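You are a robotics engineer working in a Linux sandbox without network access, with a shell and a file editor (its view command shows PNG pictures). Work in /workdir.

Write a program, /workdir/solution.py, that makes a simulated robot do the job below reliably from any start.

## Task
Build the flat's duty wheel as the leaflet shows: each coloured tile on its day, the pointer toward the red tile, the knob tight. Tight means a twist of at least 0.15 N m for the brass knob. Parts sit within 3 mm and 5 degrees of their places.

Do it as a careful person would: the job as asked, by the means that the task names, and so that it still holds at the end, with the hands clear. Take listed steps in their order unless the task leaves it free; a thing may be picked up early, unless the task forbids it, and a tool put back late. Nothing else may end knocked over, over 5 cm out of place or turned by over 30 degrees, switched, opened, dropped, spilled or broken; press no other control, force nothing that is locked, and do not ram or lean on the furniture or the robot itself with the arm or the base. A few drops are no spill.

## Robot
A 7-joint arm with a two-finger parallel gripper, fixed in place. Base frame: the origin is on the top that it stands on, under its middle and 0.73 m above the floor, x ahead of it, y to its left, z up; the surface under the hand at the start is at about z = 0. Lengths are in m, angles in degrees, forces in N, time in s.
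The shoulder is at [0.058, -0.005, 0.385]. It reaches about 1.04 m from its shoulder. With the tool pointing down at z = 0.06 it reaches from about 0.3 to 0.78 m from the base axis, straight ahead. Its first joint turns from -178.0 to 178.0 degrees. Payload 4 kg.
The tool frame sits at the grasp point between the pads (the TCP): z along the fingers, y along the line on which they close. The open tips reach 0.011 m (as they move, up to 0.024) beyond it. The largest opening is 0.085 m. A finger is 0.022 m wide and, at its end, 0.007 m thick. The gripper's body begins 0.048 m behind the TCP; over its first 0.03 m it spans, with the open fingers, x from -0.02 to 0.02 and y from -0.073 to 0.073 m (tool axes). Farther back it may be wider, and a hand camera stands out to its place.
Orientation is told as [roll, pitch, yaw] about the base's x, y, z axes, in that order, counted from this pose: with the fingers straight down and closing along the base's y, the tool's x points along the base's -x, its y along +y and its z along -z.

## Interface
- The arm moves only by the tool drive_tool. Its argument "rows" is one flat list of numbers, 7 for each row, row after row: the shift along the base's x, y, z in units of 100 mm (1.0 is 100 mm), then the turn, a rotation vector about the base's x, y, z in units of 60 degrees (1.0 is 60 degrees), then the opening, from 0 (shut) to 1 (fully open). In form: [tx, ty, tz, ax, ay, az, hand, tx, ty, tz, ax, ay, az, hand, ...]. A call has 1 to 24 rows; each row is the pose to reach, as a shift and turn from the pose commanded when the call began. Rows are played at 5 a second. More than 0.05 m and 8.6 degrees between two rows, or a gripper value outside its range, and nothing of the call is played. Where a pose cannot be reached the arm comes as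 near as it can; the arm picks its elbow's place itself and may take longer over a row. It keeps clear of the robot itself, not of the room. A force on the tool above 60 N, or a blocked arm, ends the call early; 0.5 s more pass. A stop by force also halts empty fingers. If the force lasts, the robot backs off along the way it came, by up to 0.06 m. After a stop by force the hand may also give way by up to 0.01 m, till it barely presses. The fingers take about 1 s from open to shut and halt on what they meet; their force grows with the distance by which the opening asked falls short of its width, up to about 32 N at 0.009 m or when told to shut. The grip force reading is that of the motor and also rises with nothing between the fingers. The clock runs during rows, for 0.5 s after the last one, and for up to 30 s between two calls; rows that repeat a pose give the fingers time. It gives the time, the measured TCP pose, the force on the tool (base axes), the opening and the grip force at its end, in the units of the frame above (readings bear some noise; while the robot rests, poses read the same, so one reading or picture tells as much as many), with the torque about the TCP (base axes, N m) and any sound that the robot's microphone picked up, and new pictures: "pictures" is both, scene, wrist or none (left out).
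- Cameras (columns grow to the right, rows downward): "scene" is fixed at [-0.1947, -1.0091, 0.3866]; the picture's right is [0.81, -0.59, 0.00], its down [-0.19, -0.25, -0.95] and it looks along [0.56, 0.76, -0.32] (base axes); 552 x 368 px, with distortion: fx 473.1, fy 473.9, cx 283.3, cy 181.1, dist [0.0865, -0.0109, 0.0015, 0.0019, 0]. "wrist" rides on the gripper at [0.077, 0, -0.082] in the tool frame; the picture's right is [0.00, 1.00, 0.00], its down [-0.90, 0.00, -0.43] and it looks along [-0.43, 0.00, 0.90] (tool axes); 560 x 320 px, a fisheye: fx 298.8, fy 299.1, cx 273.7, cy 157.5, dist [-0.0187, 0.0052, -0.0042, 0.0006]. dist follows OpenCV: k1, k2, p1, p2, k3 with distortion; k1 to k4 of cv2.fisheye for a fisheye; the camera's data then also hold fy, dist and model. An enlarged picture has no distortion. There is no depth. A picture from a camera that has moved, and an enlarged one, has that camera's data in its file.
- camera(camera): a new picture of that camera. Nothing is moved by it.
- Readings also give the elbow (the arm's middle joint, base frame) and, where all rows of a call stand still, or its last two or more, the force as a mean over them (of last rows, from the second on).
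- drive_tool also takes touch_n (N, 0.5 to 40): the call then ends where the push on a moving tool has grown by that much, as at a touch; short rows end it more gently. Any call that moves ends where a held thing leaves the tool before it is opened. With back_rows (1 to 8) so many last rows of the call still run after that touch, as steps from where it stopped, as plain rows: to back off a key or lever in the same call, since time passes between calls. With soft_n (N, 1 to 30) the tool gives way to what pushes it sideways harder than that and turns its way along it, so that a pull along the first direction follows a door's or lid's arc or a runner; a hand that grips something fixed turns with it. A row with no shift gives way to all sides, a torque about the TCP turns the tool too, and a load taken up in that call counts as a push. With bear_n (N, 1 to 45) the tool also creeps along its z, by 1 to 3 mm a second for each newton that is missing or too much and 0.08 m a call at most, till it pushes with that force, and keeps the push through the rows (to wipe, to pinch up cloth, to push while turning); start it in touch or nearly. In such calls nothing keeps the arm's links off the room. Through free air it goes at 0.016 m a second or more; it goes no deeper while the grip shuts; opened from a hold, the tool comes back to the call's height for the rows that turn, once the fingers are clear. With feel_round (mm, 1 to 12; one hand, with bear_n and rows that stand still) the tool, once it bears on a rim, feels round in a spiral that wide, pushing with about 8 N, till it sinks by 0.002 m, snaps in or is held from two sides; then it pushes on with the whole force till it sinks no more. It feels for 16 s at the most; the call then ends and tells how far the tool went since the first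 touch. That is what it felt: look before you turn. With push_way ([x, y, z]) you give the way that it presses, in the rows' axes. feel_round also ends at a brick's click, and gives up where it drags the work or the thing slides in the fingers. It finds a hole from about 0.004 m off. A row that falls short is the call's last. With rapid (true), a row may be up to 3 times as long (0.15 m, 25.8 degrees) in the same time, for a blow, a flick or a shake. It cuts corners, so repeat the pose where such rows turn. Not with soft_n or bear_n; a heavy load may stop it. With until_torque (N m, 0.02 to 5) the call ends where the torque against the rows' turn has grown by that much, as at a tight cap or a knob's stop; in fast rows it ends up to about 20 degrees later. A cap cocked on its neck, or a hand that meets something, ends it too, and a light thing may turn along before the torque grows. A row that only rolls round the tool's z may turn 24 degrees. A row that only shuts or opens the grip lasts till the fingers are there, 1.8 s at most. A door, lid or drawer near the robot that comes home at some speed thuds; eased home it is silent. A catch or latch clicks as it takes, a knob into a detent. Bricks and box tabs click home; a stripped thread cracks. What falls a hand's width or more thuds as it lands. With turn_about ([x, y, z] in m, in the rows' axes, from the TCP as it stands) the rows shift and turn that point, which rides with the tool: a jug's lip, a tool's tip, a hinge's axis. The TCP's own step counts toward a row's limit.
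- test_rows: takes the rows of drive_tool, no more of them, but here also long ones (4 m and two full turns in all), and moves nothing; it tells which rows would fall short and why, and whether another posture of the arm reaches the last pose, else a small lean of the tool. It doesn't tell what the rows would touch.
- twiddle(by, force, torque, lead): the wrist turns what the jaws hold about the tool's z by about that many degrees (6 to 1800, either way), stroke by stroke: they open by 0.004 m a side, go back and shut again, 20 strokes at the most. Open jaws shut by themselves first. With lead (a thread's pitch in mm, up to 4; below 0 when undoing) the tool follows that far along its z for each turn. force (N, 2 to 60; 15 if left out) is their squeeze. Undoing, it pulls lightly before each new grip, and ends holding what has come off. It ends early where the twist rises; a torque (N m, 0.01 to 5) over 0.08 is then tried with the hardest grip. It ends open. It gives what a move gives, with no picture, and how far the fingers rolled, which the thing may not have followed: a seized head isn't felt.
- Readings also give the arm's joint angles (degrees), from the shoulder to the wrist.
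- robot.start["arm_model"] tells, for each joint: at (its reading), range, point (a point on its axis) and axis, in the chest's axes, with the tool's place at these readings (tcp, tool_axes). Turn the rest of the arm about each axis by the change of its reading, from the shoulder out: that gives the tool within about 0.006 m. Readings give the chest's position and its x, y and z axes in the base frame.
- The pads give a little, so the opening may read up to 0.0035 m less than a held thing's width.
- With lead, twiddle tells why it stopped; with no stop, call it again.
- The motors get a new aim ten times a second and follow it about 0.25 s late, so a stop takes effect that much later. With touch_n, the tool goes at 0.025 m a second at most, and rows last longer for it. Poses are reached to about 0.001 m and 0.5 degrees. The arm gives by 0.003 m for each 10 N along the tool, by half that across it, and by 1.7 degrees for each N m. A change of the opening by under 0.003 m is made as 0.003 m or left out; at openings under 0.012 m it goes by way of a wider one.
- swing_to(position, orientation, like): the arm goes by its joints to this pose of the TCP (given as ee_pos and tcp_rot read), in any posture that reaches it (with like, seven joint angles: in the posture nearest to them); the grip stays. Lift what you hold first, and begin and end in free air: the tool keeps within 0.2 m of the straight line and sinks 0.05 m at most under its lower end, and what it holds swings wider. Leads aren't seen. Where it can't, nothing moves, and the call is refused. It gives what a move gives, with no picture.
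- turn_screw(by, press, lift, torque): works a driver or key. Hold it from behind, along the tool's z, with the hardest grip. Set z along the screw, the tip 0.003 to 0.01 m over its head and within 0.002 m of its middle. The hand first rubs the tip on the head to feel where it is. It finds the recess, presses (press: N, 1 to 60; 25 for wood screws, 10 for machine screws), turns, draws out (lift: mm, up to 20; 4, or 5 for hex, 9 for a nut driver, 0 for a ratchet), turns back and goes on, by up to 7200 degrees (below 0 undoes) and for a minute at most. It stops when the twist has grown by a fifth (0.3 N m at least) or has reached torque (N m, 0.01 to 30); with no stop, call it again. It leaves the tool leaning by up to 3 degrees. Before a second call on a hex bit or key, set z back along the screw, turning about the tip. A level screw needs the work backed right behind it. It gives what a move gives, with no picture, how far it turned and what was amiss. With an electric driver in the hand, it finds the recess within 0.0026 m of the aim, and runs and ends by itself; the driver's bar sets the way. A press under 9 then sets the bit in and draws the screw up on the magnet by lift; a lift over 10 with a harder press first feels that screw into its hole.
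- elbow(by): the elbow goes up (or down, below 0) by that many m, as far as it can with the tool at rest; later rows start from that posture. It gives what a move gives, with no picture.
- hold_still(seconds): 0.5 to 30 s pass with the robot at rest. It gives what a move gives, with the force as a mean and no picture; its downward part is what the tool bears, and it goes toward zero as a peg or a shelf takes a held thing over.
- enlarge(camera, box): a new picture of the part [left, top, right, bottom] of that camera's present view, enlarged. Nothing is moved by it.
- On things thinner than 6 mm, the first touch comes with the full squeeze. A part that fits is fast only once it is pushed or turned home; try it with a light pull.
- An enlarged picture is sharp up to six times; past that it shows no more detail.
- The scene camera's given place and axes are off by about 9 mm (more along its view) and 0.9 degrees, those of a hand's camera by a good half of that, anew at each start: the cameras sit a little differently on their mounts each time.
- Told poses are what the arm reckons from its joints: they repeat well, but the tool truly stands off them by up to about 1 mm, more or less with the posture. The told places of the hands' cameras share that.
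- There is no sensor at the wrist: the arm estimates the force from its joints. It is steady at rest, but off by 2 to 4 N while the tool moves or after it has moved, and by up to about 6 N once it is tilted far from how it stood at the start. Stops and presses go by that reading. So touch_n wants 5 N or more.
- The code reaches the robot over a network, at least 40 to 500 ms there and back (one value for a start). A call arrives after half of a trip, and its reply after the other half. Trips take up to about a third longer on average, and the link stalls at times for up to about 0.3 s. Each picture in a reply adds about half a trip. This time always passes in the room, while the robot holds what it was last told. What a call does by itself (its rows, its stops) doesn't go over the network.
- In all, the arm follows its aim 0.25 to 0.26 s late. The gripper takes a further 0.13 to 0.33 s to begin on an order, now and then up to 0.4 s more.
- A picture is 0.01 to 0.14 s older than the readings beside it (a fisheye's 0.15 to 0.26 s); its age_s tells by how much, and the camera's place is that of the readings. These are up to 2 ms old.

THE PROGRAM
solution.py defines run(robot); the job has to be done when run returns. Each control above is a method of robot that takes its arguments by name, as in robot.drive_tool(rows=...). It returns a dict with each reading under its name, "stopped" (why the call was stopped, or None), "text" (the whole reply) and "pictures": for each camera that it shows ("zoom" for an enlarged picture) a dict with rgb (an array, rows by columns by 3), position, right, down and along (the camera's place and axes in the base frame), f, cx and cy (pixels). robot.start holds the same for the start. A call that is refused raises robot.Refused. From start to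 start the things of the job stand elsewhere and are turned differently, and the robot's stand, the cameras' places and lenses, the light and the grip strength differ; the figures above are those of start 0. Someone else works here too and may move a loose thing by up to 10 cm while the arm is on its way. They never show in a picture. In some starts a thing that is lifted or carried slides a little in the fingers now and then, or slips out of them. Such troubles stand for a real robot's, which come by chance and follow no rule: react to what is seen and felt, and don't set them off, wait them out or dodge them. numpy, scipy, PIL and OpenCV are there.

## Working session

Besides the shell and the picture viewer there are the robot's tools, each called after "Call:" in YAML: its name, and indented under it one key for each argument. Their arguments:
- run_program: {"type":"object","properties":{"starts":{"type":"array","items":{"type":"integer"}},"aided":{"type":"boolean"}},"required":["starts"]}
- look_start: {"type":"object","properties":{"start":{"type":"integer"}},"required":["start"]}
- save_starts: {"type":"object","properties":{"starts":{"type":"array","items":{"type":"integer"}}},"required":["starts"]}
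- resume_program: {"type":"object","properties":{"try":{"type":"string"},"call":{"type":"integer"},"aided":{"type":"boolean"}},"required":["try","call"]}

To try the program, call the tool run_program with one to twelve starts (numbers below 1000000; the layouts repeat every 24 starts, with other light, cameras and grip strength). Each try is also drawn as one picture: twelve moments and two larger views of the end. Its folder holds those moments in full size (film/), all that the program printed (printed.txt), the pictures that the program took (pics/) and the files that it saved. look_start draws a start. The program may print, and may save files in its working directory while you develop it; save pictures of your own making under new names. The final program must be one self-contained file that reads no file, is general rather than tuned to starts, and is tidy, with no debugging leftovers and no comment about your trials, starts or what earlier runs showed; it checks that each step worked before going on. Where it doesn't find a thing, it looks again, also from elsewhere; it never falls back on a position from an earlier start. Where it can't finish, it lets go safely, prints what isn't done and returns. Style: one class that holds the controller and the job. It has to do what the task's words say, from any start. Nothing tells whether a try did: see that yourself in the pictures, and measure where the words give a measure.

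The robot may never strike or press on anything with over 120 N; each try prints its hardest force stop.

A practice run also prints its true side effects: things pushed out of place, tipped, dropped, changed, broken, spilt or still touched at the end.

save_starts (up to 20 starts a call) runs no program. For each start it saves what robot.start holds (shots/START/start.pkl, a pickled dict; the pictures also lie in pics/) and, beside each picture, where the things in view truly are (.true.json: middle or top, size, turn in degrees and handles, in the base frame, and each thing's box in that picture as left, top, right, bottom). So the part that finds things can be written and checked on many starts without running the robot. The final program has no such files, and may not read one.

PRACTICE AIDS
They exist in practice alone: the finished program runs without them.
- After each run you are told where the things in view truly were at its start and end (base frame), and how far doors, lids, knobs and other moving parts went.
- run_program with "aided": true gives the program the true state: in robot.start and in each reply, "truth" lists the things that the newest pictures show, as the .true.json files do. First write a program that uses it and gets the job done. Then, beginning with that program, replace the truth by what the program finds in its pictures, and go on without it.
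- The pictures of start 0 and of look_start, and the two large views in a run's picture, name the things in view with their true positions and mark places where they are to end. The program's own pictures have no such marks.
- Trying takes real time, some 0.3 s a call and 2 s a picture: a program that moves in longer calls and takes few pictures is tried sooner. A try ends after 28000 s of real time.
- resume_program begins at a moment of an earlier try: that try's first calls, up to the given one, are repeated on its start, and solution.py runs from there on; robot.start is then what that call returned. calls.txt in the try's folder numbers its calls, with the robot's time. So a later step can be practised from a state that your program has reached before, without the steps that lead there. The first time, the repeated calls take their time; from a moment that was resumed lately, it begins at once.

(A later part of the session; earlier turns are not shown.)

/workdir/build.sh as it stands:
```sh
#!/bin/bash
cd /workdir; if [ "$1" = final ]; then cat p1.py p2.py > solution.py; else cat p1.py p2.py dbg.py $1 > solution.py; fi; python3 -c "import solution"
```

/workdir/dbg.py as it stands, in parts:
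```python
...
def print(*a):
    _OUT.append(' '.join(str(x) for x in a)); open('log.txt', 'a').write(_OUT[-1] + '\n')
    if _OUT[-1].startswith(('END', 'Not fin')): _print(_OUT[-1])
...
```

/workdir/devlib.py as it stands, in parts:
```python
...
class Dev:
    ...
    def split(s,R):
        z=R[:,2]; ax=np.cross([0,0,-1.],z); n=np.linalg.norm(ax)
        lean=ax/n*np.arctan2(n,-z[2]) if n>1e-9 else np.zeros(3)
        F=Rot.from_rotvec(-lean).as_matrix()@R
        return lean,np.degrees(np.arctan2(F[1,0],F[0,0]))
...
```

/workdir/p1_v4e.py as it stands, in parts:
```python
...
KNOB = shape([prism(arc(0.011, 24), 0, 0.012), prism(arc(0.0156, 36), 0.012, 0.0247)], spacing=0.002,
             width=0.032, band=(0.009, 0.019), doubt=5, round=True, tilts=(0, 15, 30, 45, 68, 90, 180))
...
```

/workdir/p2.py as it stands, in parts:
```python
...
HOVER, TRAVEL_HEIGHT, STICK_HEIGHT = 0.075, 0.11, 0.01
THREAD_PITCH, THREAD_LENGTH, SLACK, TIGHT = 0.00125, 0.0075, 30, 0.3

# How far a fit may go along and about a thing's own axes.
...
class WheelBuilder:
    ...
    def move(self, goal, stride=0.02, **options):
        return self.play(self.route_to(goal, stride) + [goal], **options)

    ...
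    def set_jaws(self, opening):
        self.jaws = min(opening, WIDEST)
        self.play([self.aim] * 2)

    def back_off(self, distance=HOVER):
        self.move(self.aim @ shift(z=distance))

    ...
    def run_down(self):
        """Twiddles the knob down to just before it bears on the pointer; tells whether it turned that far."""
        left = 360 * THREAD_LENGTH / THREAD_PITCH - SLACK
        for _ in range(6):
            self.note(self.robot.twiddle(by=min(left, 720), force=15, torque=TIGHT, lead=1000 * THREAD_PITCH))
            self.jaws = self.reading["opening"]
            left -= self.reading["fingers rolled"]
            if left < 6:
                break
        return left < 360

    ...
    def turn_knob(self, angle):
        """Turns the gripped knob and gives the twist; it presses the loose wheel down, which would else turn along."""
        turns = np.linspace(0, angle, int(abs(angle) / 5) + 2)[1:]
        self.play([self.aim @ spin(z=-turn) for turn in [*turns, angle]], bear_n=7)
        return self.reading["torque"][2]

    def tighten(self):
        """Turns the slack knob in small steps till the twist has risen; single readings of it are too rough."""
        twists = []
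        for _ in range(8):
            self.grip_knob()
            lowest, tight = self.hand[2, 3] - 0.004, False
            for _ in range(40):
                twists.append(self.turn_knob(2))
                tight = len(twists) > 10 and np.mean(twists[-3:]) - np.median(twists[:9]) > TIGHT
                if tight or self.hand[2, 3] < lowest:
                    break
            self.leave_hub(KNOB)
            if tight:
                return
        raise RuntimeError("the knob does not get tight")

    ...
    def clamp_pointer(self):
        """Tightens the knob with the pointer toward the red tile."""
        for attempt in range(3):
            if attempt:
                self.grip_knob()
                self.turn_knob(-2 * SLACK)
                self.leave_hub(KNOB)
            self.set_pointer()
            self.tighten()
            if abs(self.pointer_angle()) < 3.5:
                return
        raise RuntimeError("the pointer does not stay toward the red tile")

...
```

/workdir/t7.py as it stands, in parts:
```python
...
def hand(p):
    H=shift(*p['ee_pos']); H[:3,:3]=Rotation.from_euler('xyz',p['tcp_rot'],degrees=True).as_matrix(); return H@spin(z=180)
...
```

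```bash
cd /workdir; ls runs/041_start114; for s in 112 113 114 115 116 117 118 119 120 121 122 123; do echo "$s: $(cat runs/041_start$s/printed.txt | head -3)"; done; head -5 runs/041_start114/calls.txt | cut -c1-300; grep -n "twiddle" runs/041_start114/calls.txt | cut -c1-300
```

```text
calls.txt
film
film.png
pics
printed.txt
solution.py
112: 
113: 
114: Not finished: the knob does not get tight. Parts still to be fitted: none.
115: 
116: 
117: 
118: 
119: 
120: 
121: 
122: 
123: 
1 1.0 s drive_tool
2 6.0 s drive_tool
3 6.8 s drive_tool
4 7.0 s camera
5 9.4 s drive_tool
224:224 455.4 s twiddle
225:225 517.6 s twiddle
226:226 578.6 s twiddle
```

View /workdir/runs/041_start114/film.png

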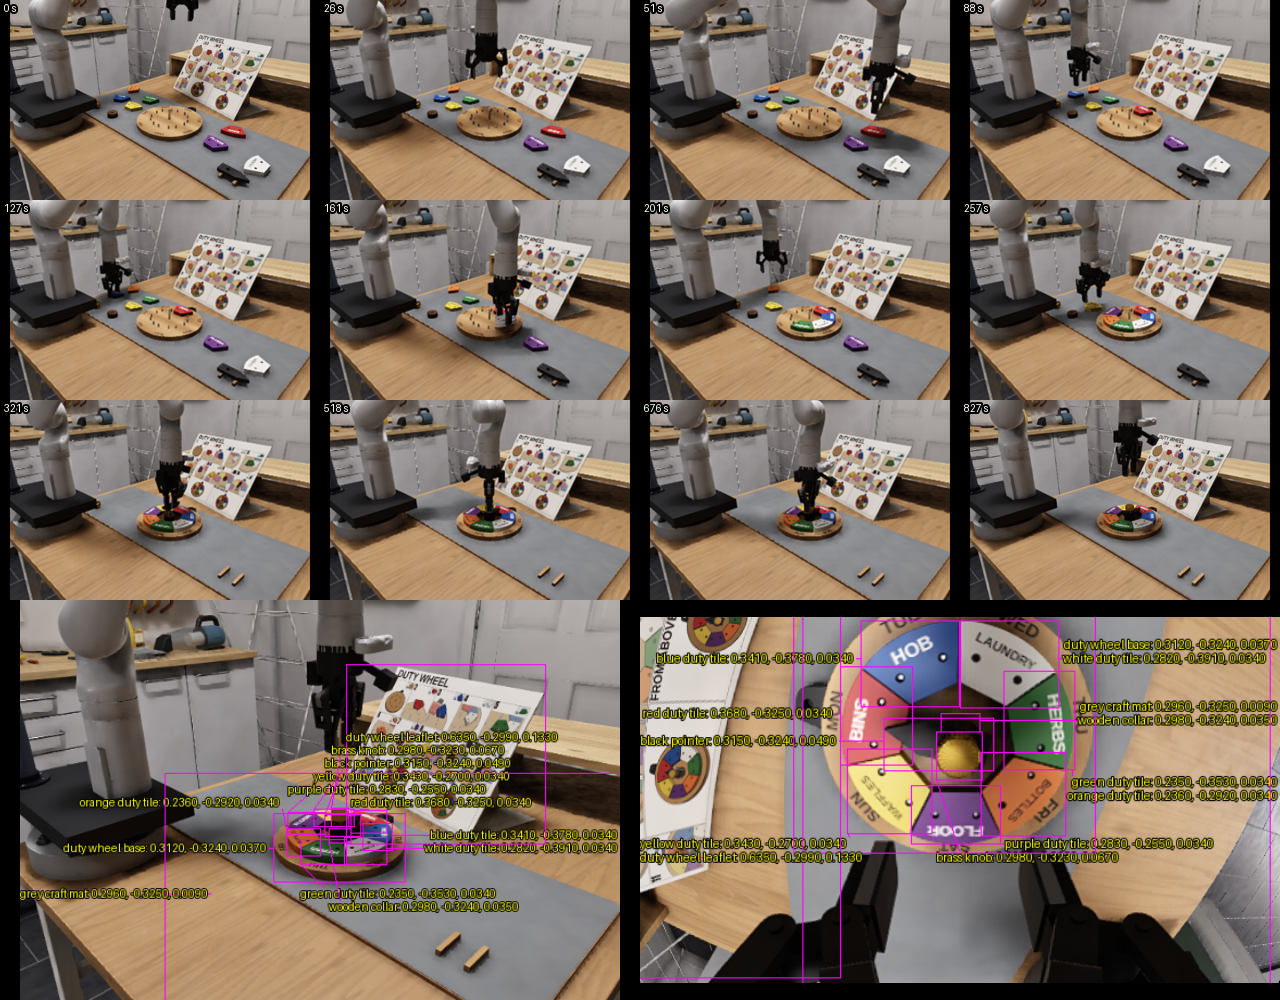

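```bash
cd /workdir && sed -n 222,435p runs/041_start114/calls.txt | awk '{printf "%s:%s:%s ", $1,$2,substr($4,1,3)} END{print ""}'; cat dbg.py; cat res85c.py; cat ramp.py
```

```text
222:402.0:dri 223:403.9:dri 224:455.4:twi 225:517.6:twi 226:578.6:twi 227:580.0:dri 228:581.6:dri 229:581.7:enl 230:582.1:enl 231:588.8:dri 232:588.9:enl 233:590.8:dri 234:592.8:dri 235:594.4:dri 236:595.4:dri 237:596.5:dri 238:597.5:dri 239:598.5:dri 240:599.5:dri 241:600.5:dri 242:601.5:dri 243:602.6:dri 244:603.6:dri 245:604.6:dri 246:605.6:dri 247:606.6:dri 248:607.7:dri 249:608.7:dri 250:609.7:dri 251:610.7:dri 252:611.8:dri 253:612.8:dri 254:613.8:dri 255:614.8:dri 256:615.8:dri 257:616.9:dri 258:617.9:dri 259:618.9:dri 260:619.9:dri 261:620.9:dri 262:622.0:dri 263:623.8:dri 264:625.4:dri 265:628.0:dri 266:628.2:enl 267:630.0:dri 268:632.0:dri 269:633.6:dri 270:634.7:dri 271:635.7:dri 272:636.7:dri 273:637.7:dri 274:638.7:dri 275:639.8:dri 276:640.8:dri 277:641.8:dri 278:642.8:dri 279:643.8:dri 280:644.9:dri 281:645.9:dri 282:646.9:dri 283:647.9:dri 284:648.9:dri 285:650.1:dri 286:651.2:dri 287:652.2:dri 288:654.4:dri 289:656.1:dri 290:657.9:dri 291:658.0:enl 292:659.9:dri 293:661.9:dri 294:663.9:dri 295:664.9:dri 296:666.0:dri 297:667.0:dri 298:668.0:dri 299:669.0:dri 300:670.0:dri 301:671.0:dri 302:672.1:dri 303:673.1:dri 304:674.1:dri 305:675.1:dri 306:676.1:dri 307:677.2:dri 308:678.2:dri 309:679.2:dri 310:680.2:dri 311:681.2:dri 312:683.3:dri 313:684.9:dri 314:686.7:dri 315:686.8:enl 316:688.7:dri 317:690.7:dri 318:692.3:dri 319:693.3:dri 320:694.4:dri 321:695.4:dri 322:696.4:dri 323:697.4:dri 324:698.4:dri 325:699.5:dri 326:700.5:dri 327:701.5:dri 328:702.5:dri 329:703.5:dri 330:704.5:dri 331:705.5:dri 332:706.6:dri 333:707.6:dri 334:708.6:dri 335:709.6:dri 336:711.5:dri 337:713.1:dri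 338:714.9:dri 339:715.0:enl 340:716.9:dri 341:718.9:dri 342:720.5:dri 343:721.5:dri 344:722.5:dri 345:723.5:dri 346:724.5:dri 347:725.6:dri 348:726.6:dri 349:727.6:dri 350:728.6:dri 351:729.6:dri 352:730.7:dri 353:731.7:dri 354:732.7:dri 355:733.7:dri 356:734.7:dri 357:735.8:dri 358:736.8:dri 359:737.8:dri 360:738.8:dri 361:739.8:dri 362:741.4:dri 363:743.1:dri 364:745.1:dri 365:745.2:enl 366:747.1:dri 367:749.1:dri 368:750.7:dri 369:751.7:dri 370:752.7:dri 371:753.7:dri 372:754.8:dri 373:755.8:dri 374:756.8:dri 375:757.8:dri 376:758.8:dri 377:759.8:dri 378:760.9:dri 379:761.9:dri 380:762.9:dri 381:763.9:dri 382:764.9:dri 383:766.0:dri 384:767.0:dri 385:768.0:dri 386:769.0:dri 387:770.1:dri 388:772.0:dri 389:773.6:dri 390:775.6:dri 391:775.8:enl 392:777.6:dri 393:779.6:dri 394:781.3:dri 395:782.3:dri 396:783.3:dri 397:784.5:dri 398:785.5:dri 399:786.5:dri 400:787.5:dri 401:788.5:dri 402:789.6:dri 403:790.6:dri 404:791.6:dri 405:792.6:dri 406:793.6:dri 407:794.7:dri 408:795.7:dri 409:796.7:dri 410:797.9:dri 411:799.9:dri 412:801.5:dri 413:803.3:dri 414:803.4:enl 415:805.3:dri 416:807.3:dri 417:808.9:dri 418:810.0:dri 419:811.0:dri 420:812.0:dri 421:813.0:dri 422:814.0:dri 423:815.0:dri 424:816.1:dri 425:817.1:dri 426:818.1:dri 427:819.1:dri 428:820.1:dri 429:821.1:dri 430:822.2:dri 431:824.0:dri 432:825.6:dri 433:826.8:dri 


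# ======== DEBUG TAIL ========
import pickle as _pk, time as _tm, os as _os
np.set_printoptions(precision=2, suppress=True, linewidth=200)
_LOG = []
_print = print
_OUT = []
def print(*a):
    _OUT.append(' '.join(str(x) for x in a)); open('log.txt', 'a').write(_OUT[-1] + '\n')
    if _OUT[-1].startswith(('END', 'Not fin')): _print(_OUT[-1])
def _f(P): return f"[{P[0,3]*1e3:.1f} {P[1,3]*1e3:.1f} {P[2,3]*1e3:.1f} y{bearing(P[:,0]):.1f} t{slant(P):.1f}]"
def _wrap(nm, post):
    fn = getattr(WheelBuilder, nm)
    def w(self, *a, **k):
        r = fn(self, *a, **k); post(self, r, *a, **k); return r
    setattr(WheelBuilder, nm, w)
def _play(s, r, poses, **o):
    R = s.reading; d, a = apart(s.hand, poses[-1])
    print(f"    t{R['clock']:.0f} play n{len(poses)} {o or ''} {_f(s.hand)} err {d*1e3:.1f} {a:.1f} F{R['contact_force']} o{R['opening']} j7 {R['joint angles'][6]}", '' if r else 'STOP ' + str(R['stopped']))
_wrap('play', _play)
def _look(s, v, *a, **k):
    v.n = len(_LOG); _LOG.append(dict(rgb=v.rgb.astype(np.uint8), view={k: x for k, x in vars(v).items() if k != 'rgb'}, fits=[], hand=s.hand, held=s.held, grip=s.grip, wheel=s.wheel, seated=list(s.seated)))
_wrap('look', _look)
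def _fw(s, r, v, *a, **k):
    _LOG[v.n]['fits'].append(('wheel', r[0], r[1], v.blockers)); print(f"  #{v.n} wheel {r[0]:.2f} {_f(r[1])}")
_wrap('fit_wheel', _fw)
def _fp(s, r, v, name, *a, **k):
    _LOG[v.n]['fits'].append((name, r[0], r[1], v.blockers))
    print(f"  #{v.n} {name} {r[0]:.2f} {_f(r[1])} {name_of(v, SHAPES[name], r[1])}", ('inhand ' + _f(inverse(s.hand) @ r[1]) + ' was ' + _f(s.grip)) if s.held == name else '', 'seat ' + _f(inverse(s.wheel @ SEATS[name]) @ r[1]) if apart(s.wheel, r[1])[0] < 0.11 else '')
_wrap('fit_part', _fp)
_wrap('survey', lambda s, r, *a, **k: print(f'  #{len(_LOG)-1} survey', {n: _f(p) for n, p in s.loose.items()}))
_wrap('calibrate', lambda s, r, *a: print('calibrate', r, s.mount[:3, 3] * 1e3, rotation_vector(s.mount), _f(s.wheel)))
_wrap('plan_grasp', lambda s, r, n, *a: print('  plan', n, r and (_f(r[0]), round(twist(r[0])), _f(r[1]), round(r[2], 3))))
for _n in ('take', 'push_home', 'sits_right', 'line_up', 'tighten', 'set_aside', 'find_wheel', 'fit', 'hunt'):
    _wrap(_n, lambda s, r, *a, _n=_n, **k: print(('!! ' if r is not None and not r else '') + _n, [x for x in a if isinstance(x, str)], r, f"t{s.reading['clock']:.0f}"))
_wrap('height_over', lambda s, r, *a: print(f'  height_over', s.held, 'off(hand)', (level(s.hand)[:3,:3].T @ (s.hand @ s.grip - s.wheel @ a[0])[:3,3])[:2]*1e3, f'{r*1e3:.1f}'))
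def run(robot):
    tw = robot.twiddle
    b = WheelBuilder(robot)
    def twd(**k):
        r = tw(**k); print('  twiddle', k, r['stopped'], {q: r.get(q) for q in ('fingers rolled', 'strokes', 'ee_pos', 'tcp_rot', 'opening', 'clock', 'contact_force')}, [l for l in r['text'].split('\n') if 'sound' in l or 'heard' in l]); return r
    try: robot.twiddle = twd
    except Exception as e: print(e)
    try: b.run()
    finally: _pk.dump(_LOG, open('log.pkl', 'wb')); print('END t', b.reading['clock'], 'seated', len(b.seated))
_wrap('check_grip', lambda s, r, *a: print('  grip', r, _f(s.grip)))


_wrap('push_clear', lambda s, r, n: print('!! push', n, r, _f(s.loose[n])))
_wrap('unwind', lambda s, r: print('!! unwind', s.reading['joint angles'], _f(s.hand)))
_note = WheelBuilder.note
def _capped(s, R, aim=None):
    if R['clock'] > 2600: raise SystemError('dev cap')
    _note(s, R, aim)
WheelBuilder.note = _capped
_wrap('pointer_angle', lambda s, r: print('!! pointer_angle' if abs(r) > 2 else 'pointer_angle', round(r, 1), f"t{s.reading['clock']:.0f}"))
_TW = []
def _tk(s, r, a):
    _TW.append(r); print(f"  turn_knob {a} T{r:.2f} F{s.reading['contact_force'][2]} z{s.hand[2,3]*1e3:.1f} y{bearing(s.hand[:,0]):.1f} o{s.reading['opening']} g{s.reading['grasp_force']}")
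_wrap('turn_knob', _tk)
def _truth(s, *a):
    T = s.robot.camera(camera="scene").get('truth') or []
    print('TRUTH', [(t['name'][-4:], t['yaw']) for t in T if any(k in t['name'] for k in ('pointer', 'knob', 'base'))], f"t{s.reading['clock']:.0f}")
_wrap('run_down', _truth); _wrap('leave_hub', _truth)

def run(robot):
    r = robot.hold_still(seconds=.5); r['pictures'] = robot.camera(camera='wrist')['pictures']; robot.start = r
    b = WheelBuilder(robot)
    tw = robot.twiddle
    def twd(**k):
        r = tw(**k); print('  twiddle', k, r['stopped'], {q: r.get(q) for q in ('fingers rolled', 'strokes', 'ee_pos', 'tcp_rot', 'opening', 'clock', 'contact_force')}); truth(); return r
    def truth():
        print('TRUTH', [(t['name'][-7:], t['centre'], t['yaw']) for t in robot.camera(camera="scene")['truth'] if any(k in t['name'] for k in ('pointer','knob','base'))])
    robot.twiddle = twd
    b.mount = np.array([[0.9999891216990426, 0.004426926323933928, -0.001469287888541177, -0.0010117721414541238], [-0.004432907994363021, 0.9999817975223798, -0.004093159003039499, -0.0015453184846863088], [0.0014511410305227065, 0.004099627694451285, 0.9999905435765262, 0.002266978306456502], [0.0, 0.0, 0.0, 1.0]]); b.wheel = b.mat = np.array([[0.9999703564543695, 0.007699754055894968, 0.0, 0.2959228575342978], [-0.007699754055894968, 0.9999703564543695, 0.0, -0.3240674763980521], [0.0, 0.0, 1.0, 0.02690552289097419], [0.0, 0.0, 0.0, 1.0]]); b.leaflet = np.array([[0.9953307274858202, -0.0002961389273344852, 0.09652282229754727, 0.5418072164415764], [0.09652271078434355, -0.0003702386330821536, -0.9953307134948647, -0.35112770846203434], [0.00033049264762612985, 0.9999998876125388, -0.00033992575597390645, 5.863302456478314e-05], [0.0, 0.0, 0.0, 1.0]])
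    b.seated = list(ORDER); b.jaws = r['opening']
    try: job(b, truth)
    finally: _pk.dump(_LOG, open('log.pkl', 'wb')); print('END t', b.reading['clock'])
def job(b, truth):
    b.set_pointer(); b.rise_to(.22)
def job(b, truth):
    b.set_knob(True); b.set_pointer(); b.rise_to(.22)
import sys,glob,re
for run in sys.argv[1:]:
  for d in sorted(glob.glob(f'runs/{run}_*'),key=lambda d:int(d.split('start')[1])):
    out=[];cur=[]
    for l in open(d+'/log.txt'):
        if l.startswith('  turn_knob'): cur.append(l.split())
        elif l.startswith('TRUTH'):
            if cur: out.append(f"<n{len(cur)} T "+' '.join(c[2][1:].replace('0.','.') for c in cur[-9:])+f" F{min(float(c[3][1:]) for c in cur):.0f}..{max(float(c[3][1:]) for c in cur):.0f} {cur[0][4]}>{cur[-1][4]} {cur[0][6]}>{cur[-1][6]} {cur[0][7]}>"); cur=[]
            out.append(re.sub(r"[\[\]',()]|\.0",'',l[6:].strip()))
        elif 'pointer_angle' in l: out.append('p'+l.split()[-2])
        elif l.startswith(('END','Not')): out.append(l.strip())
    print(d[5:],' | '.join(out))
```

```bash
cd /workdir && for s in 112 113 115 116 117 118 119 120 121 122 123; do echo "== $s"; L=$(grep -n twiddle runs/041_start$s/calls.txt | tail -1 | cut -d: -f1); echo "twiddles: $(grep -c twiddle runs/041_start$s/calls.txt)"; tail -n +$L runs/041_start$s/calls.txt | awk '{printf "%s%s", substr($4,1,1), (NR==1? "("$1")":"")} END{print ""}'; done
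```

```text
== 112
twiddles: 3
t(234)ddeededdddddddddddddddddddddddded
== 113
twiddles: 3
t(207)ddeededddddddddddddddddddddddded
== 115
twiddles: 3
t(183)ddeeddeddddddededdddddddddddddddddddddddddddded
== 116
twiddles: 3
t(264)ddeededdddddddddddddddddddddddddddddddddded
== 117
twiddles: 3
t(182)ddeededddddddddddddddddddddddddddddddded
== 118
twiddles: 3
t(194)ddeededdddddddddddddddddddddddddded
== 119
twiddles: 3
t(253)ddeededdddddddddddddddddddddededdddddededdddddededddddddddddddddddddddddddddddddddded
== 120
twiddles: 3
t(226)ddeededddddddddddddddddddddddded
== 121
twiddles: 3
t(191)ddeededdddddddddddddddddddddddddddded
== 122
twiddles: 3
t(199)ddeededddddddddddddddddddddddddded
== 123
twiddles: 3
t(204)ddeededdddddddddddddddddddddddddded
```

```bash
cd /workdir && cat > res114.py <<'EOF'

def run(robot):
    r = robot.hold_still(seconds=.5); r['pictures'] = robot.camera(camera='wrist')['pictures']; robot.start = r
    b = WheelBuilder(robot)
    def truth():
        print('TRUTH', [(t['name'][-7:], t['centre'], t['yaw']) for t in robot.camera(camera="scene")['truth'] if any(k in t['name'] for k in ('pointer','knob','base'))])
    b.jaws = KNOB.width - 0.012
    home = b.hand.copy()
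    truth()
    print('start', r['text'])
    for rnd in range(2):
        for i in range(26):
            b.turn_knob(2)
            if i % 3 == 2: truth()
        b.set_jaws(KNOB.width + 0.016); truth()
        b.move(home); b.set_jaws(KNOB.width - 0.012); truth()
    b.set_jaws(KNOB.width + 0.016); b.back_off(); truth()
    print('END')
EOF
./build.sh res114.py
```

```text
(no output)
```

Call:
resume_program:
  try: "041_start114"
  call: 235
  aided: true

```text
start 114: the program ran to its end; ended at 668 s after 84 calls; force stops 0; side effects: none; picture: runs/042_start114/film.png
truly, at the start (base frame, m): red duty tile middle [0.397, -0.529, 0.016], turned 109.0 degrees; blue duty tile middle [0.304, -0.017, 0.016], turned -68.0 degrees; white duty tile middle [0.273, -0.666, 0.016], turned 1.0 degrees; green duty tile middle [0.38, -0.125, 0.016], turned -76.0 degrees; orange duty tile middle [0.42, 0.033, 0.016], turned 40.0 degrees; purple duty tile middle [0.285, -0.525, 0.016], turned -99.0 degrees; yellow duty tile middle [0.285, -0.125, 0.016], turned -87.0 degrees; wooden collar middle [0.185, -0.125, 0.017], turned -90.0 degrees; black pointer middle [0.195, -0.642, 0.023], turned -180.0 degrees; brass knob middle [0.185, -0.015, 0.021], turned -90.0 degrees; duty wheel leaflet middle [0.635, -0.299, 0.133], turned -105.0 degrees; duty wheel base middle [0.309, -0.325, 0.037], turned -90.0 degrees; grey craft mat middle [0.295, -0.325, 0.009], turned -90.0 degrees
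truly, at the end (base frame, m): red duty tile middle [0.365, -0.326, 0.034], turned -90.0 degrees; blue duty tile middle [0.339, -0.379, 0.034], turned -141.0 degrees; white duty tile middle [0.28, -0.393, 0.034], turned 167.0 degrees; green duty tile middle [0.233, -0.355, 0.034], turned 116.0 degrees; orange duty tile middle [0.233, -0.295, 0.034], turned 64.0 degrees; purple duty tile middle [0.28, -0.257, 0.034], turned 13.0 degrees; yellow duty tile middle [0.34, -0.271, 0.034], turned -39.0 degrees; wooden collar middle [0.296, -0.325, 0.035], turned -103.0 degrees; black pointer middle [0.313, -0.325, 0.049], turned -90.0 degrees; brass knob middle [0.296, -0.325, 0.067], turned -121.0 degrees; duty wheel base middle [0.309, -0.325, 0.037], turned -90.0 degrees; grey craft mat middle [0.295, -0.325, 0.009], turned -90.0 degrees; duty wheel leaflet middle [0.635, -0.299, 0.133], turned -105.0 degrees
END
```

```bash
cd /workdir && grep -v "play n" runs/042_start114/log.txt | sed -e "s/TRUTH \[('pointer', \[[^]]*\], /p/" -e "s/), ('ss knob', / k/" -e "s/), ('el base', \[[^]]*\], / b/" | cut -c1-130
```

```text
p-90.0 k[0.295, -0.325, 0.067], -91.0 b-90.0)]
start clock: 595.5
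ee_pos: [0.2954, -0.3246, 0.0873]
tcp_rot: [0.3, 0.0, 130.5]
contact_force: [-2.0, -1.7, 1.5]
mean force: [-2.26, -1.8, 1.3]
torque: [-0.05, 0.29, 0.11]
opening: 0.0313
grasp_force: 20.3
joint angles: [-48.9, 43.4, 7.2, 116.0, -12.8, 21.3, 16.6]
elbow: [0.2461, -0.2218, 0.6901]
chest position: [-0.0, 0.0001, 0.3848]
chest axes: [[1.0, 0.0, 0.0], [0.0, 1.0, 0.0], [0.0, 0.0, 1.0]]
  turn_knob 2 T0.04 F7.4 z87.2 y-51.7 o0.0313 g20.2
  turn_knob 2 T0.05 F7.4 z87.2 y-53.8 o0.0313 g20.0
  turn_knob 2 T0.09 F7.4 z87.1 y-55.8 o0.0313 g19.8
p-90.0 k[0.296, -0.325, 0.067], -98.0 b-90.0)]
  turn_knob 2 T0.06 F7.3 z87.1 y-57.5 o0.0313 g19.4
  turn_knob 2 T0.08 F7.7 z87.1 y-59.7 o0.0313 g19.5
  turn_knob 2 T0.14 F7.4 z87.1 y-61.7 o0.0313 g20.3
p-90.0 k[0.296, -0.325, 0.067], -104.0 b-90.0)]
  turn_knob 2 T0.04 F7.4 z87.1 y-63.7 o0.0313 g19.3
  turn_knob 2 T0.06 F6.1 z87.1 y-65.6 o0.0313 g19.5
  turn_knob 2 T0.05 F5.3 z87.1 y-67.6 o0.0313 g20.0
p-90.0 k[0.296, -0.325, 0.067], -110.0 b-90.0)]
  turn_knob 2 T0.03 F5.0 z87.1 y-69.4 o0.0313 g19.9
  turn_knob 2 T0.05 F7.4 z87.1 y-71.6 o0.0313 g20.1
  turn_knob 2 T0.23 F7.0 z87.0 y-73.3 o0.0313 g19.7
p-90.0 k[0.296, -0.325, 0.067], -115.0 b-90.0)]
  turn_knob 2 T0.34 F6.2 z87.0 y-75.2 o0.0313 g19.7
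  turn_knob 2 T0.37 F6.8 z87.0 y-76.9 o0.0313 g19.9
  turn_knob 2 T0.36 F6.9 z86.8 y-79.0 o0.0313 g19.8
p-90.0 k[0.296, -0.325, 0.067], -120.0 b-90.0)]
  turn_knob 2 T0.27 F6.1 z86.3 y-81.4 o0.0316 g19.8
  turn_knob 2 T0.34 F6.5 z86.0 y-83.3 o0.0316 g19.7
  turn_knob 2 T0.36 F6.6 z85.9 y-85.2 o0.0316 g20.1
p-90.0 k[0.296, -0.325, 0.067], -120.0 b-90.0)]
  turn_knob 2 T0.34 F6.3 z85.7 y-87.1 o0.032 g19.6
  turn_knob 2 T0.33 F5.1 z85.4 y-89.2 o0.032 g19.9
  turn_knob 2 T0.33 F6.3 z85.2 y-91.5 o0.032 g19.7
p-90.0 k[0.296, -0.325, 0.067], -120.0 b-90.0)]
  turn_knob 2 T0.33 F6.2 z84.9 y-93.5 o0.0316 g19.4
  turn_knob 2 T0.26 F6.0 z84.7 y-95.2 o0.0316 g20.0
  turn_knob 2 T0.17 F6.8 z84.2 y-97.5 o0.0316 g20.3
p-90.0 k[0.296, -0.325, 0.067], -120.0 b-90.0)]
  turn_knob 2 T0.21 F7.2 z84.0 y-99.4 o0.0316 g20.0
  turn_knob 2 T0.19 F5.7 z83.7 y-101.7 o0.0313 g19.8
p-90.0 k[0.296, -0.325, 0.067], -120.0 b-90.0)]
p-90.0 k[0.296, -0.325, 0.067], -120.0 b-90.0)]
  turn_knob 2 T0.15 F8.7 z84.7 y-51.1 o0.0316 g20.4
  turn_knob 2 T0.21 F5.6 z84.3 y-53.0 o0.0316 g20.1
  turn_knob 2 T0.17 F6.8 z84.0 y-54.9 o0.0316 g19.7
p-90.0 k[0.296, -0.325, 0.067], -120.0 b-90.0)]
  turn_knob 2 T0.09 F6.5 z83.5 y-57.3 o0.0316 g19.2
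  turn_knob 2 T0.19 F6.1 z83.3 y-58.9 o0.032 g20.3
  turn_knob 2 T0.20 F6.2 z83.0 y-61.4 o0.032 g20.4
p-90.0 k[0.296, -0.325, 0.067], -121.0 b-90.0)]
  turn_knob 2 T0.15 F6.3 z83.0 y-63.2 o0.0316 g19.3
  turn_knob 2 T0.08 F5.8 z82.8 y-65.3 o0.0316 g19.5
  turn_knob 2 T0.13 F7.2 z82.5 y-67.4 o0.0316 g19.3
p-90.0 k[0.296, -0.325, 0.067], -121.0 b-90.0)]
  turn_knob 2 T0.04 F6.7 z82.3 y-69.5 o0.0313 g19.4
  turn_knob 2 T0.04 F6.0 z82.1 y-71.6 o0.0313 g20.0
  turn_knob 2 T0.13 F6.1 z81.9 y-73.3 o0.0308 g20.1
p-90.0 k[0.296, -0.325, 0.067], -121.0 b-90.0)]
  turn_knob 2 T0.25 F6.4 z81.5 y-75.2 o0.0308 g19.6
  turn_knob 2 T0.27 F6.4 z81.3 y-77.0 o0.0308 g19.6
  turn_knob 2 T0.42 F6.3 z81.0 y-79.0 o0.0313 g19.8
p-90.0 k[0.296, -0.325, 0.067], -121.0 b-90.0)]
  turn_knob 2 T0.41 F6.3 z80.9 y-81.1 o0.0313 g20.1
  turn_knob 2 T0.30 F6.4 z80.7 y-82.9 o0.0316 g19.7
  turn_knob 2 T0.19 F6.4 z80.4 y-85.2 o0.0316 g19.4
p-90.0 k[0.296, -0.325, 0.067], -121.0 b-90.0)]
  turn_knob 2 T0.22 F6.5 z79.8 y-87.1 o0.0316 g20.0
  turn_knob 2 T0.26 F6.9 z79.5 y-89.5 o0.0316 g19.6
  turn_knob 2 T0.19 F6.6 z79.5 y-91.1 o0.0316 g19.4
p-90.0 k[0.296, -0.325, 0.067], -121.0 b-90.0)]
  turn_knob 2 T0.16 F5.9 z79.2 y-93.3 o0.0316 g19.6
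  turn_knob 2 T0.07 F5.8 z79.0 y-95.4 o0.0316 g20.0
  turn_knob 2 T0.17 F5.4 z78.4 y-97.4 o0.0316 g20.1
p-90.0 k[0.296, -0.325, 0.067], -121.0 b-90.0)]
  turn_knob 2 T0.09 F7.2 z78.1 y-99.5 o0.0313 g20.2
  turn_knob 2 T0.08 F7.3 z77.9 y-101.4 o0.0313 g19.6
p-90.0 k[0.296, -0.325, 0.067], -121.0 b-90.0)]
p-90.0 k[0.296, -0.325, 0.067], -121.0 b-90.0)]
p-90.0 k[0.296, -0.325, 0.067], -121.0 b-90.0)]
END
```

```bash
cd /workdir; sed -n 245,340p runs/041_start119/calls.txt | awk '{printf "%s:%s:%s ", $1,$2,substr($4,1,3)} END{print ""}'; python3 ramp.py 040
```

```text
245:451.8:dri 246:453.6:dri 247:457.9:dri 248:458.1:enl 249:459.7:dri 250:461.8:dri 251:513.3:twi 252:574.5:twi 253:635.0:twi 254:636.5:dri 255:638.3:dri 256:638.6:enl 257:639.2:enl 258:646.4:dri 259:646.7:enl 260:648.8:dri 261:650.9:dri 262:652.7:dri 263:653.9:dri 264:655.0:dri 265:656.2:dri 266:657.4:dri 267:658.5:dri 268:659.7:dri 269:660.9:dri 270:662.1:dri 271:663.2:dri 272:664.4:dri 273:665.6:dri 274:666.8:dri 275:667.9:dri 276:669.1:dri 277:670.3:dri 278:671.4:dri 279:672.6:dri 280:674.6:dri 281:676.4:dri 282:676.6:enl 283:680.5:dri 284:680.8:enl 285:682.9:dri 286:685.1:dri 287:686.9:dri 288:690.4:dri 289:692.4:dri 290:694.2:dri 291:694.5:enl 292:697.9:dri 293:698.2:enl 294:700.3:dri 295:702.4:dri 296:704.2:dri 297:706.0:dri 298:707.8:dri 299:709.5:dri 300:709.8:enl 301:714.0:dri 302:714.2:enl 303:716.3:dri 304:718.5:dri 305:720.3:dri 306:721.4:dri 307:722.6:dri 308:723.8:dri 309:725.0:dri 310:726.1:dri 311:727.3:dri 312:728.5:dri 313:729.6:dri 314:730.8:dri 315:732.0:dri 316:733.1:dri 317:734.3:dri 318:735.5:dri 319:736.7:dri 320:737.8:dri 321:739.0:dri 322:740.2:dri 323:741.4:dri 324:742.5:dri 325:743.7:dri 326:744.9:dri 327:746.0:dri 328:747.2:dri 329:748.4:dri 330:749.5:dri 331:750.7:dri 332:751.9:dri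 333:753.1:dri 334:754.2:dri 335:756.2:dri 336:758.0:dri 337:758.3:enl 338:761.7:dri 
040_start73 nter -90 knob -96 base -90 t502 | p-0.2 | <n22 T -.06 .05 -.16 -.12 .13 .07 .22 .28 .35 F4..10 z87.9>z87.5 o0.0309>o0.0312 g31.5> | nter -90 knob -136 base -90 t546 | p-0.6 | END t 548.8 seated 10
040_start85 nter -90 knob -35 base -90 t531 | p0.2 | <n21 T .34 .28 .26 .11 .32 .37 .41 .41 .50 F5..9 z87.7>z86.7 o0.0308>o0.0312 g25.9> | nter -76 knob -75 base -89 t574 | p12.4 | <n1 T .03 F8..8 z86.8>z86.8 o0.0316>o0.0316 g25.7> | nter -76 knob -16 base -89 t592 | p12.5 | nter -89 knob -16 base -89 t606 | p0.0 | <n37 T .39 .34 .17 .14 .15 .27 .39 .42 .53 F4..9 z87.6>z86.1 o0.032>o0.0312 g25.9> | nter -90 knob -76 base -89 t660 | p-0.5 | END t 663.8 seated 10
040_start101 nter -90 knob -95 base -90 t541 | p0.2 | <n21 T .05 .08 .19 .15 .19 .28 .27 .38 .59 F5..10 z87.7>z87.3 o0.0308>o0.0308 g42.7> | nter -90 knob -135 base -90 t581 | p-0.8 | END t 583.6 seated 10
040_start105 nter -45 knob -14 base -45 t736 | p-0.3 | <n21 T .30 .08 .38 .48 .45 .25 .46 .69 .64 F5..8 z87.9>z87.2 o0.0317>o0.0317 g28.2> | nter -46 knob -56 base -45 t790 | p-0.9 | END t 794.6 seated 10
040_start106 nter -90 knob -82 base -90 t530 | p0.3 | <n21 T .11 -.12 .06 .01 .35 .23 .34 .44 .43 F5..9 z86.9>z86.0 o0.032>o0.032 g41.8> | nter -90 knob -122 base -90 t578 | p-0.3 | END t 581.6 seated 10
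040_start108 nter -90 knob -112 base -90 t496 | p-0.6 | <n20 T -.05 .06 .19 .11 .25 .25 .26 .44 .34 F5..10 z87.5>z87.0 o0.032>o0.032 g37.5> | nter -91 knob -150 base -90 t536 | p-0.9 | END t 539.7 seated 10
```

View /workdir/runs/041_start119/film.png

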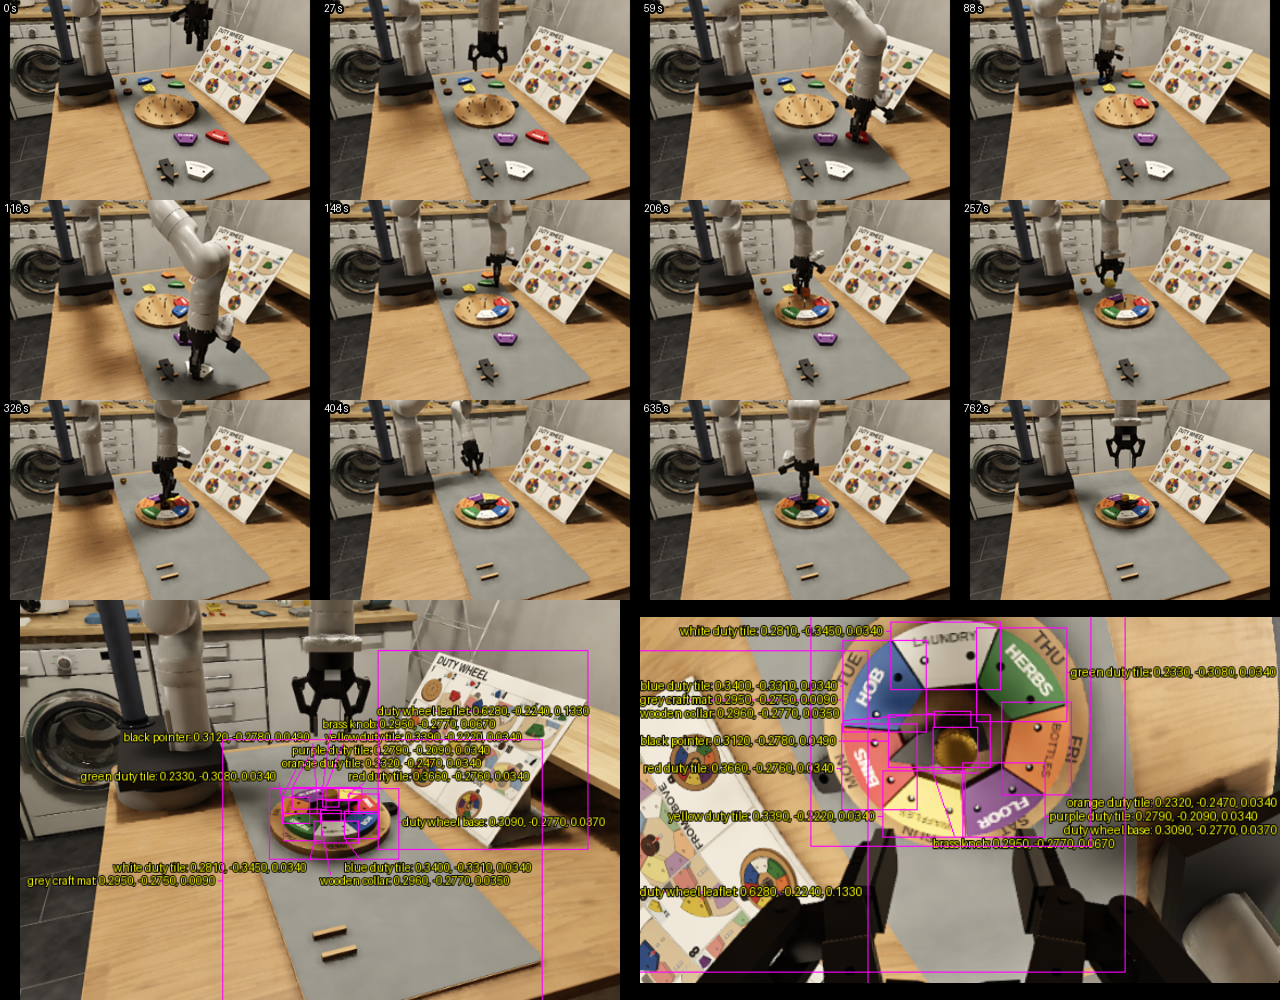

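```bash
cd /workdir && cat > crit.py <<'EOF'
import glob, numpy as np
for d in sorted(glob.glob('runs/040_*')):
    T=[float(l.split()[2][1:]) for l in open(d+'/log.txt') if l.startswith('  turn_knob 2')]
    print(d[5:], 'sd first 13: %.3f'%np.std(T[:13],ddof=1), 'lag1 %.2f'%np.corrcoef(T[:12],T[1:13])[0,1], ' '.join('%.2f'%t for t in T[:22]))
rng=np.random.default_rng(0)
def sim(crit,sd,limit,first,k=.037,N=20000):
    loose=miss=0; peak=[]
    for _ in range(N):
        end=first+rng.uniform(-4,9)
        true=np.clip((np.arange(1,61)-end)*2*k,0,limit)
        T=true+rng.normal(0,sd,60)
        for n in range(1,int(end+limit/2/k+9)):
            if crit(T[:n]):
                loose+=true[n-1]<.16; peak.append(true[n-1]); break
        else: miss+=1
    return 'loose %.2f%% miss %.1f%% twist %.2f..%.2f'%(100*loose/N,100*miss/N,*(np.percentile(peak,[1,99]) if peak else (0,0)))
C={'v6':(lambda t:len(t)>10 and t[-3:].mean()-np.median(t[:9])>.3,15),
   'w6 .2':(lambda t:len(t)>15 and t[-6:].mean()-t[:12].mean()>.2,20),
   'w5 .22':(lambda t:len(t)>15 and t[-5:].mean()-t[:12].mean()>.22,20),
   'w7 .2':(lambda t:len(t)>15 and t[-7:].mean()-t[:12].mean()>.2,20),
   'w3|w8':(lambda t:len(t)>15 and (t[-3:].mean()-t[:12].mean()>.3 or t[-8:].mean()-t[:12].mean()>.19),20)}
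for name,(c,first) in C.items():
    for sd,limit in ((.03,.25),(.1,.25),(.1,.7),(.13,.7)):
        print(name,sd,limit,sim(c,sd,limit,first,N=6000))
EOF
python3 crit.py
```

```text
040_start101 sd first 13: 0.072 lag1 -0.48 0.03 0.04 0.18 -0.04 0.08 -0.07 0.08 0.09 0.12 -0.07 0.07 0.04 0.05 0.08 0.19 0.15 0.19 0.28 0.27 0.38 0.59
040_start105 sd first 13: 0.079 lag1 0.06 0.29 0.12 0.17 0.21 0.12 0.18 0.09 0.34 0.27 0.23 0.21 0.30 0.30 0.08 0.38 0.48 0.45 0.25 0.46 0.69 0.64
040_start106 sd first 13: 0.047 lag1 0.03 0.01 0.10 0.05 0.02 0.00 -0.04 0.09 0.06 0.06 0.01 -0.02 0.01 0.11 -0.12 0.06 0.01 0.35 0.23 0.34 0.44 0.43
040_start108 sd first 13: 0.052 lag1 -0.07 0.04 0.01 0.07 -0.04 0.02 0.13 0.03 0.03 0.10 0.09 0.00 -0.05 0.06 0.19 0.11 0.25 0.25 0.26 0.44 0.34
040_start73 sd first 13: 0.037 lag1 -0.36 -0.09 0.01 -0.10 -0.08 -0.04 -0.07 0.00 -0.09 -0.04 -0.06 -0.10 -0.09 -0.09 -0.06 0.05 -0.16 -0.12 0.13 0.07 0.22 0.28 0.35
040_start85 sd first 13: 0.084 lag1 0.61 0.15 0.17 0.19 0.20 0.09 0.10 0.13 0.13 0.12 0.04 0.17 0.31 0.34 0.28 0.26 0.11 0.32 0.37 0.41 0.41 0.50 0.08
v6 0.03 0.25 loose 0.00% miss 95.9% twist 0.25..0.25
v6 0.1 0.25 loose 0.13% miss 42.3% twist 0.22..0.25
v6 0.1 0.7 loose 0.05% miss 0.0% twist 0.24..0.58
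v6 0.13 0.7 loose 0.65% miss 0.0% twist 0.18..0.61
w6 .2 0.03 0.25 loose 0.00% miss 0.0% twist 0.25..0.25
w6 .2 0.1 0.25 loose 0.05% miss 6.5% twist 0.25..0.25
w6 .2 0.1 0.7 loose 0.03% miss 0.0% twist 0.26..0.55
w6 .2 0.13 0.7 loose 0.80% miss 0.0% twist 0.19..0.58
w5 .22 0.03 0.25 loose 0.00% miss 0.5% twist 0.25..0.25
w5 .22 0.1 0.25 loose 0.03% miss 10.5% twist 0.25..0.25
w5 .22 0.1 0.7 loose 0.07% miss 0.0% twist 0.25..0.54
w5 .22 0.13 0.7 loose 0.75% miss 0.0% twist 0.19..0.57
w7 .2 0.03 0.25 loose 0.00% miss 0.0% twist 0.25..0.25
w7 .2 0.1 0.25 loose 0.02% miss 8.6% twist 0.25..0.25
w7 .2 0.1 0.7 loose 0.00% miss 0.0% twist 0.30..0.58
w7 .2 0.13 0.7 loose 0.37% miss 0.0% twist 0.24..0.62
w3|w8 0.03 0.25 loose 0.00% miss 0.0% twist 0.25..0.25
w3|w8 0.1 0.25 loose 0.02% miss 7.1% twist 0.25..0.25
w3|w8 0.1 0.7 loose 0.07% miss 0.0% twist 0.25..0.56
w3|w8 0.13 0.7 loose 0.70% miss 0.0% twist 0.18..0.58
```

```bash
cd /workdir && python3 - <<'EOF'
s=open('p2.py').read()
def sub(a,b):
    global s
    assert s.count(a)==1,(a,s.count(a)); s=s.replace(a,b)
sub("THREAD_PITCH, THREAD_LENGTH, SLACK, TIGHT = 0.00125, 0.0075, 30, 0.3\n",
    "THREAD_PITCH, THREAD_LENGTH = 0.00125, 0.0075\n\n"
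    "# The knob is first left slack by so many degrees; it counts as tight at this mean twist (0.15 N m are asked).\n"
    "SLACK, TIGHT = 40, 0.2\n")
sub("force=15, torque=TIGHT,","force=15, torque=0.3,")
sub("tight = len(twists) > 10 and np.mean(twists[-3:]) - np.median(twists[:9]) > TIGHT",
    "tight = len(twists) > 15 and np.mean(twists[-6:]) - np.median(twists[:12]) > TIGHT")
sub("self.turn_knob(-2 * SLACK)","self.turn_knob(-1.5 * SLACK)")
open('p2.py','w').write(s)
EOF
diff p2_v6.py p2.py; ./build.sh
```

```text
84c84,87
< THREAD_PITCH, THREAD_LENGTH, SLACK, TIGHT = 0.00125, 0.0075, 30, 0.3
---
> THREAD_PITCH, THREAD_LENGTH = 0.00125, 0.0075
> 
> # The knob is first left slack by so many degrees; it counts as tight at this mean twist (0.15 N m are asked).
> SLACK, TIGHT = 40, 0.2
648c651
<             self.note(self.robot.twiddle(by=min(left, 720), force=15, torque=TIGHT, lead=1000 * THREAD_PITCH))
---
>             self.note(self.robot.twiddle(by=min(left, 720), force=15, torque=0.3, lead=1000 * THREAD_PITCH))
717c720
<                 tight = len(twists) > 10 and np.mean(twists[-3:]) - np.median(twists[:9]) > TIGHT
---
>                 tight = len(twists) > 15 and np.mean(twists[-6:]) - np.median(twists[:12]) > TIGHT
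755c758
<                 self.turn_knob(-2 * SLACK)
---
>                 self.turn_knob(-1.5 * SLACK)
```

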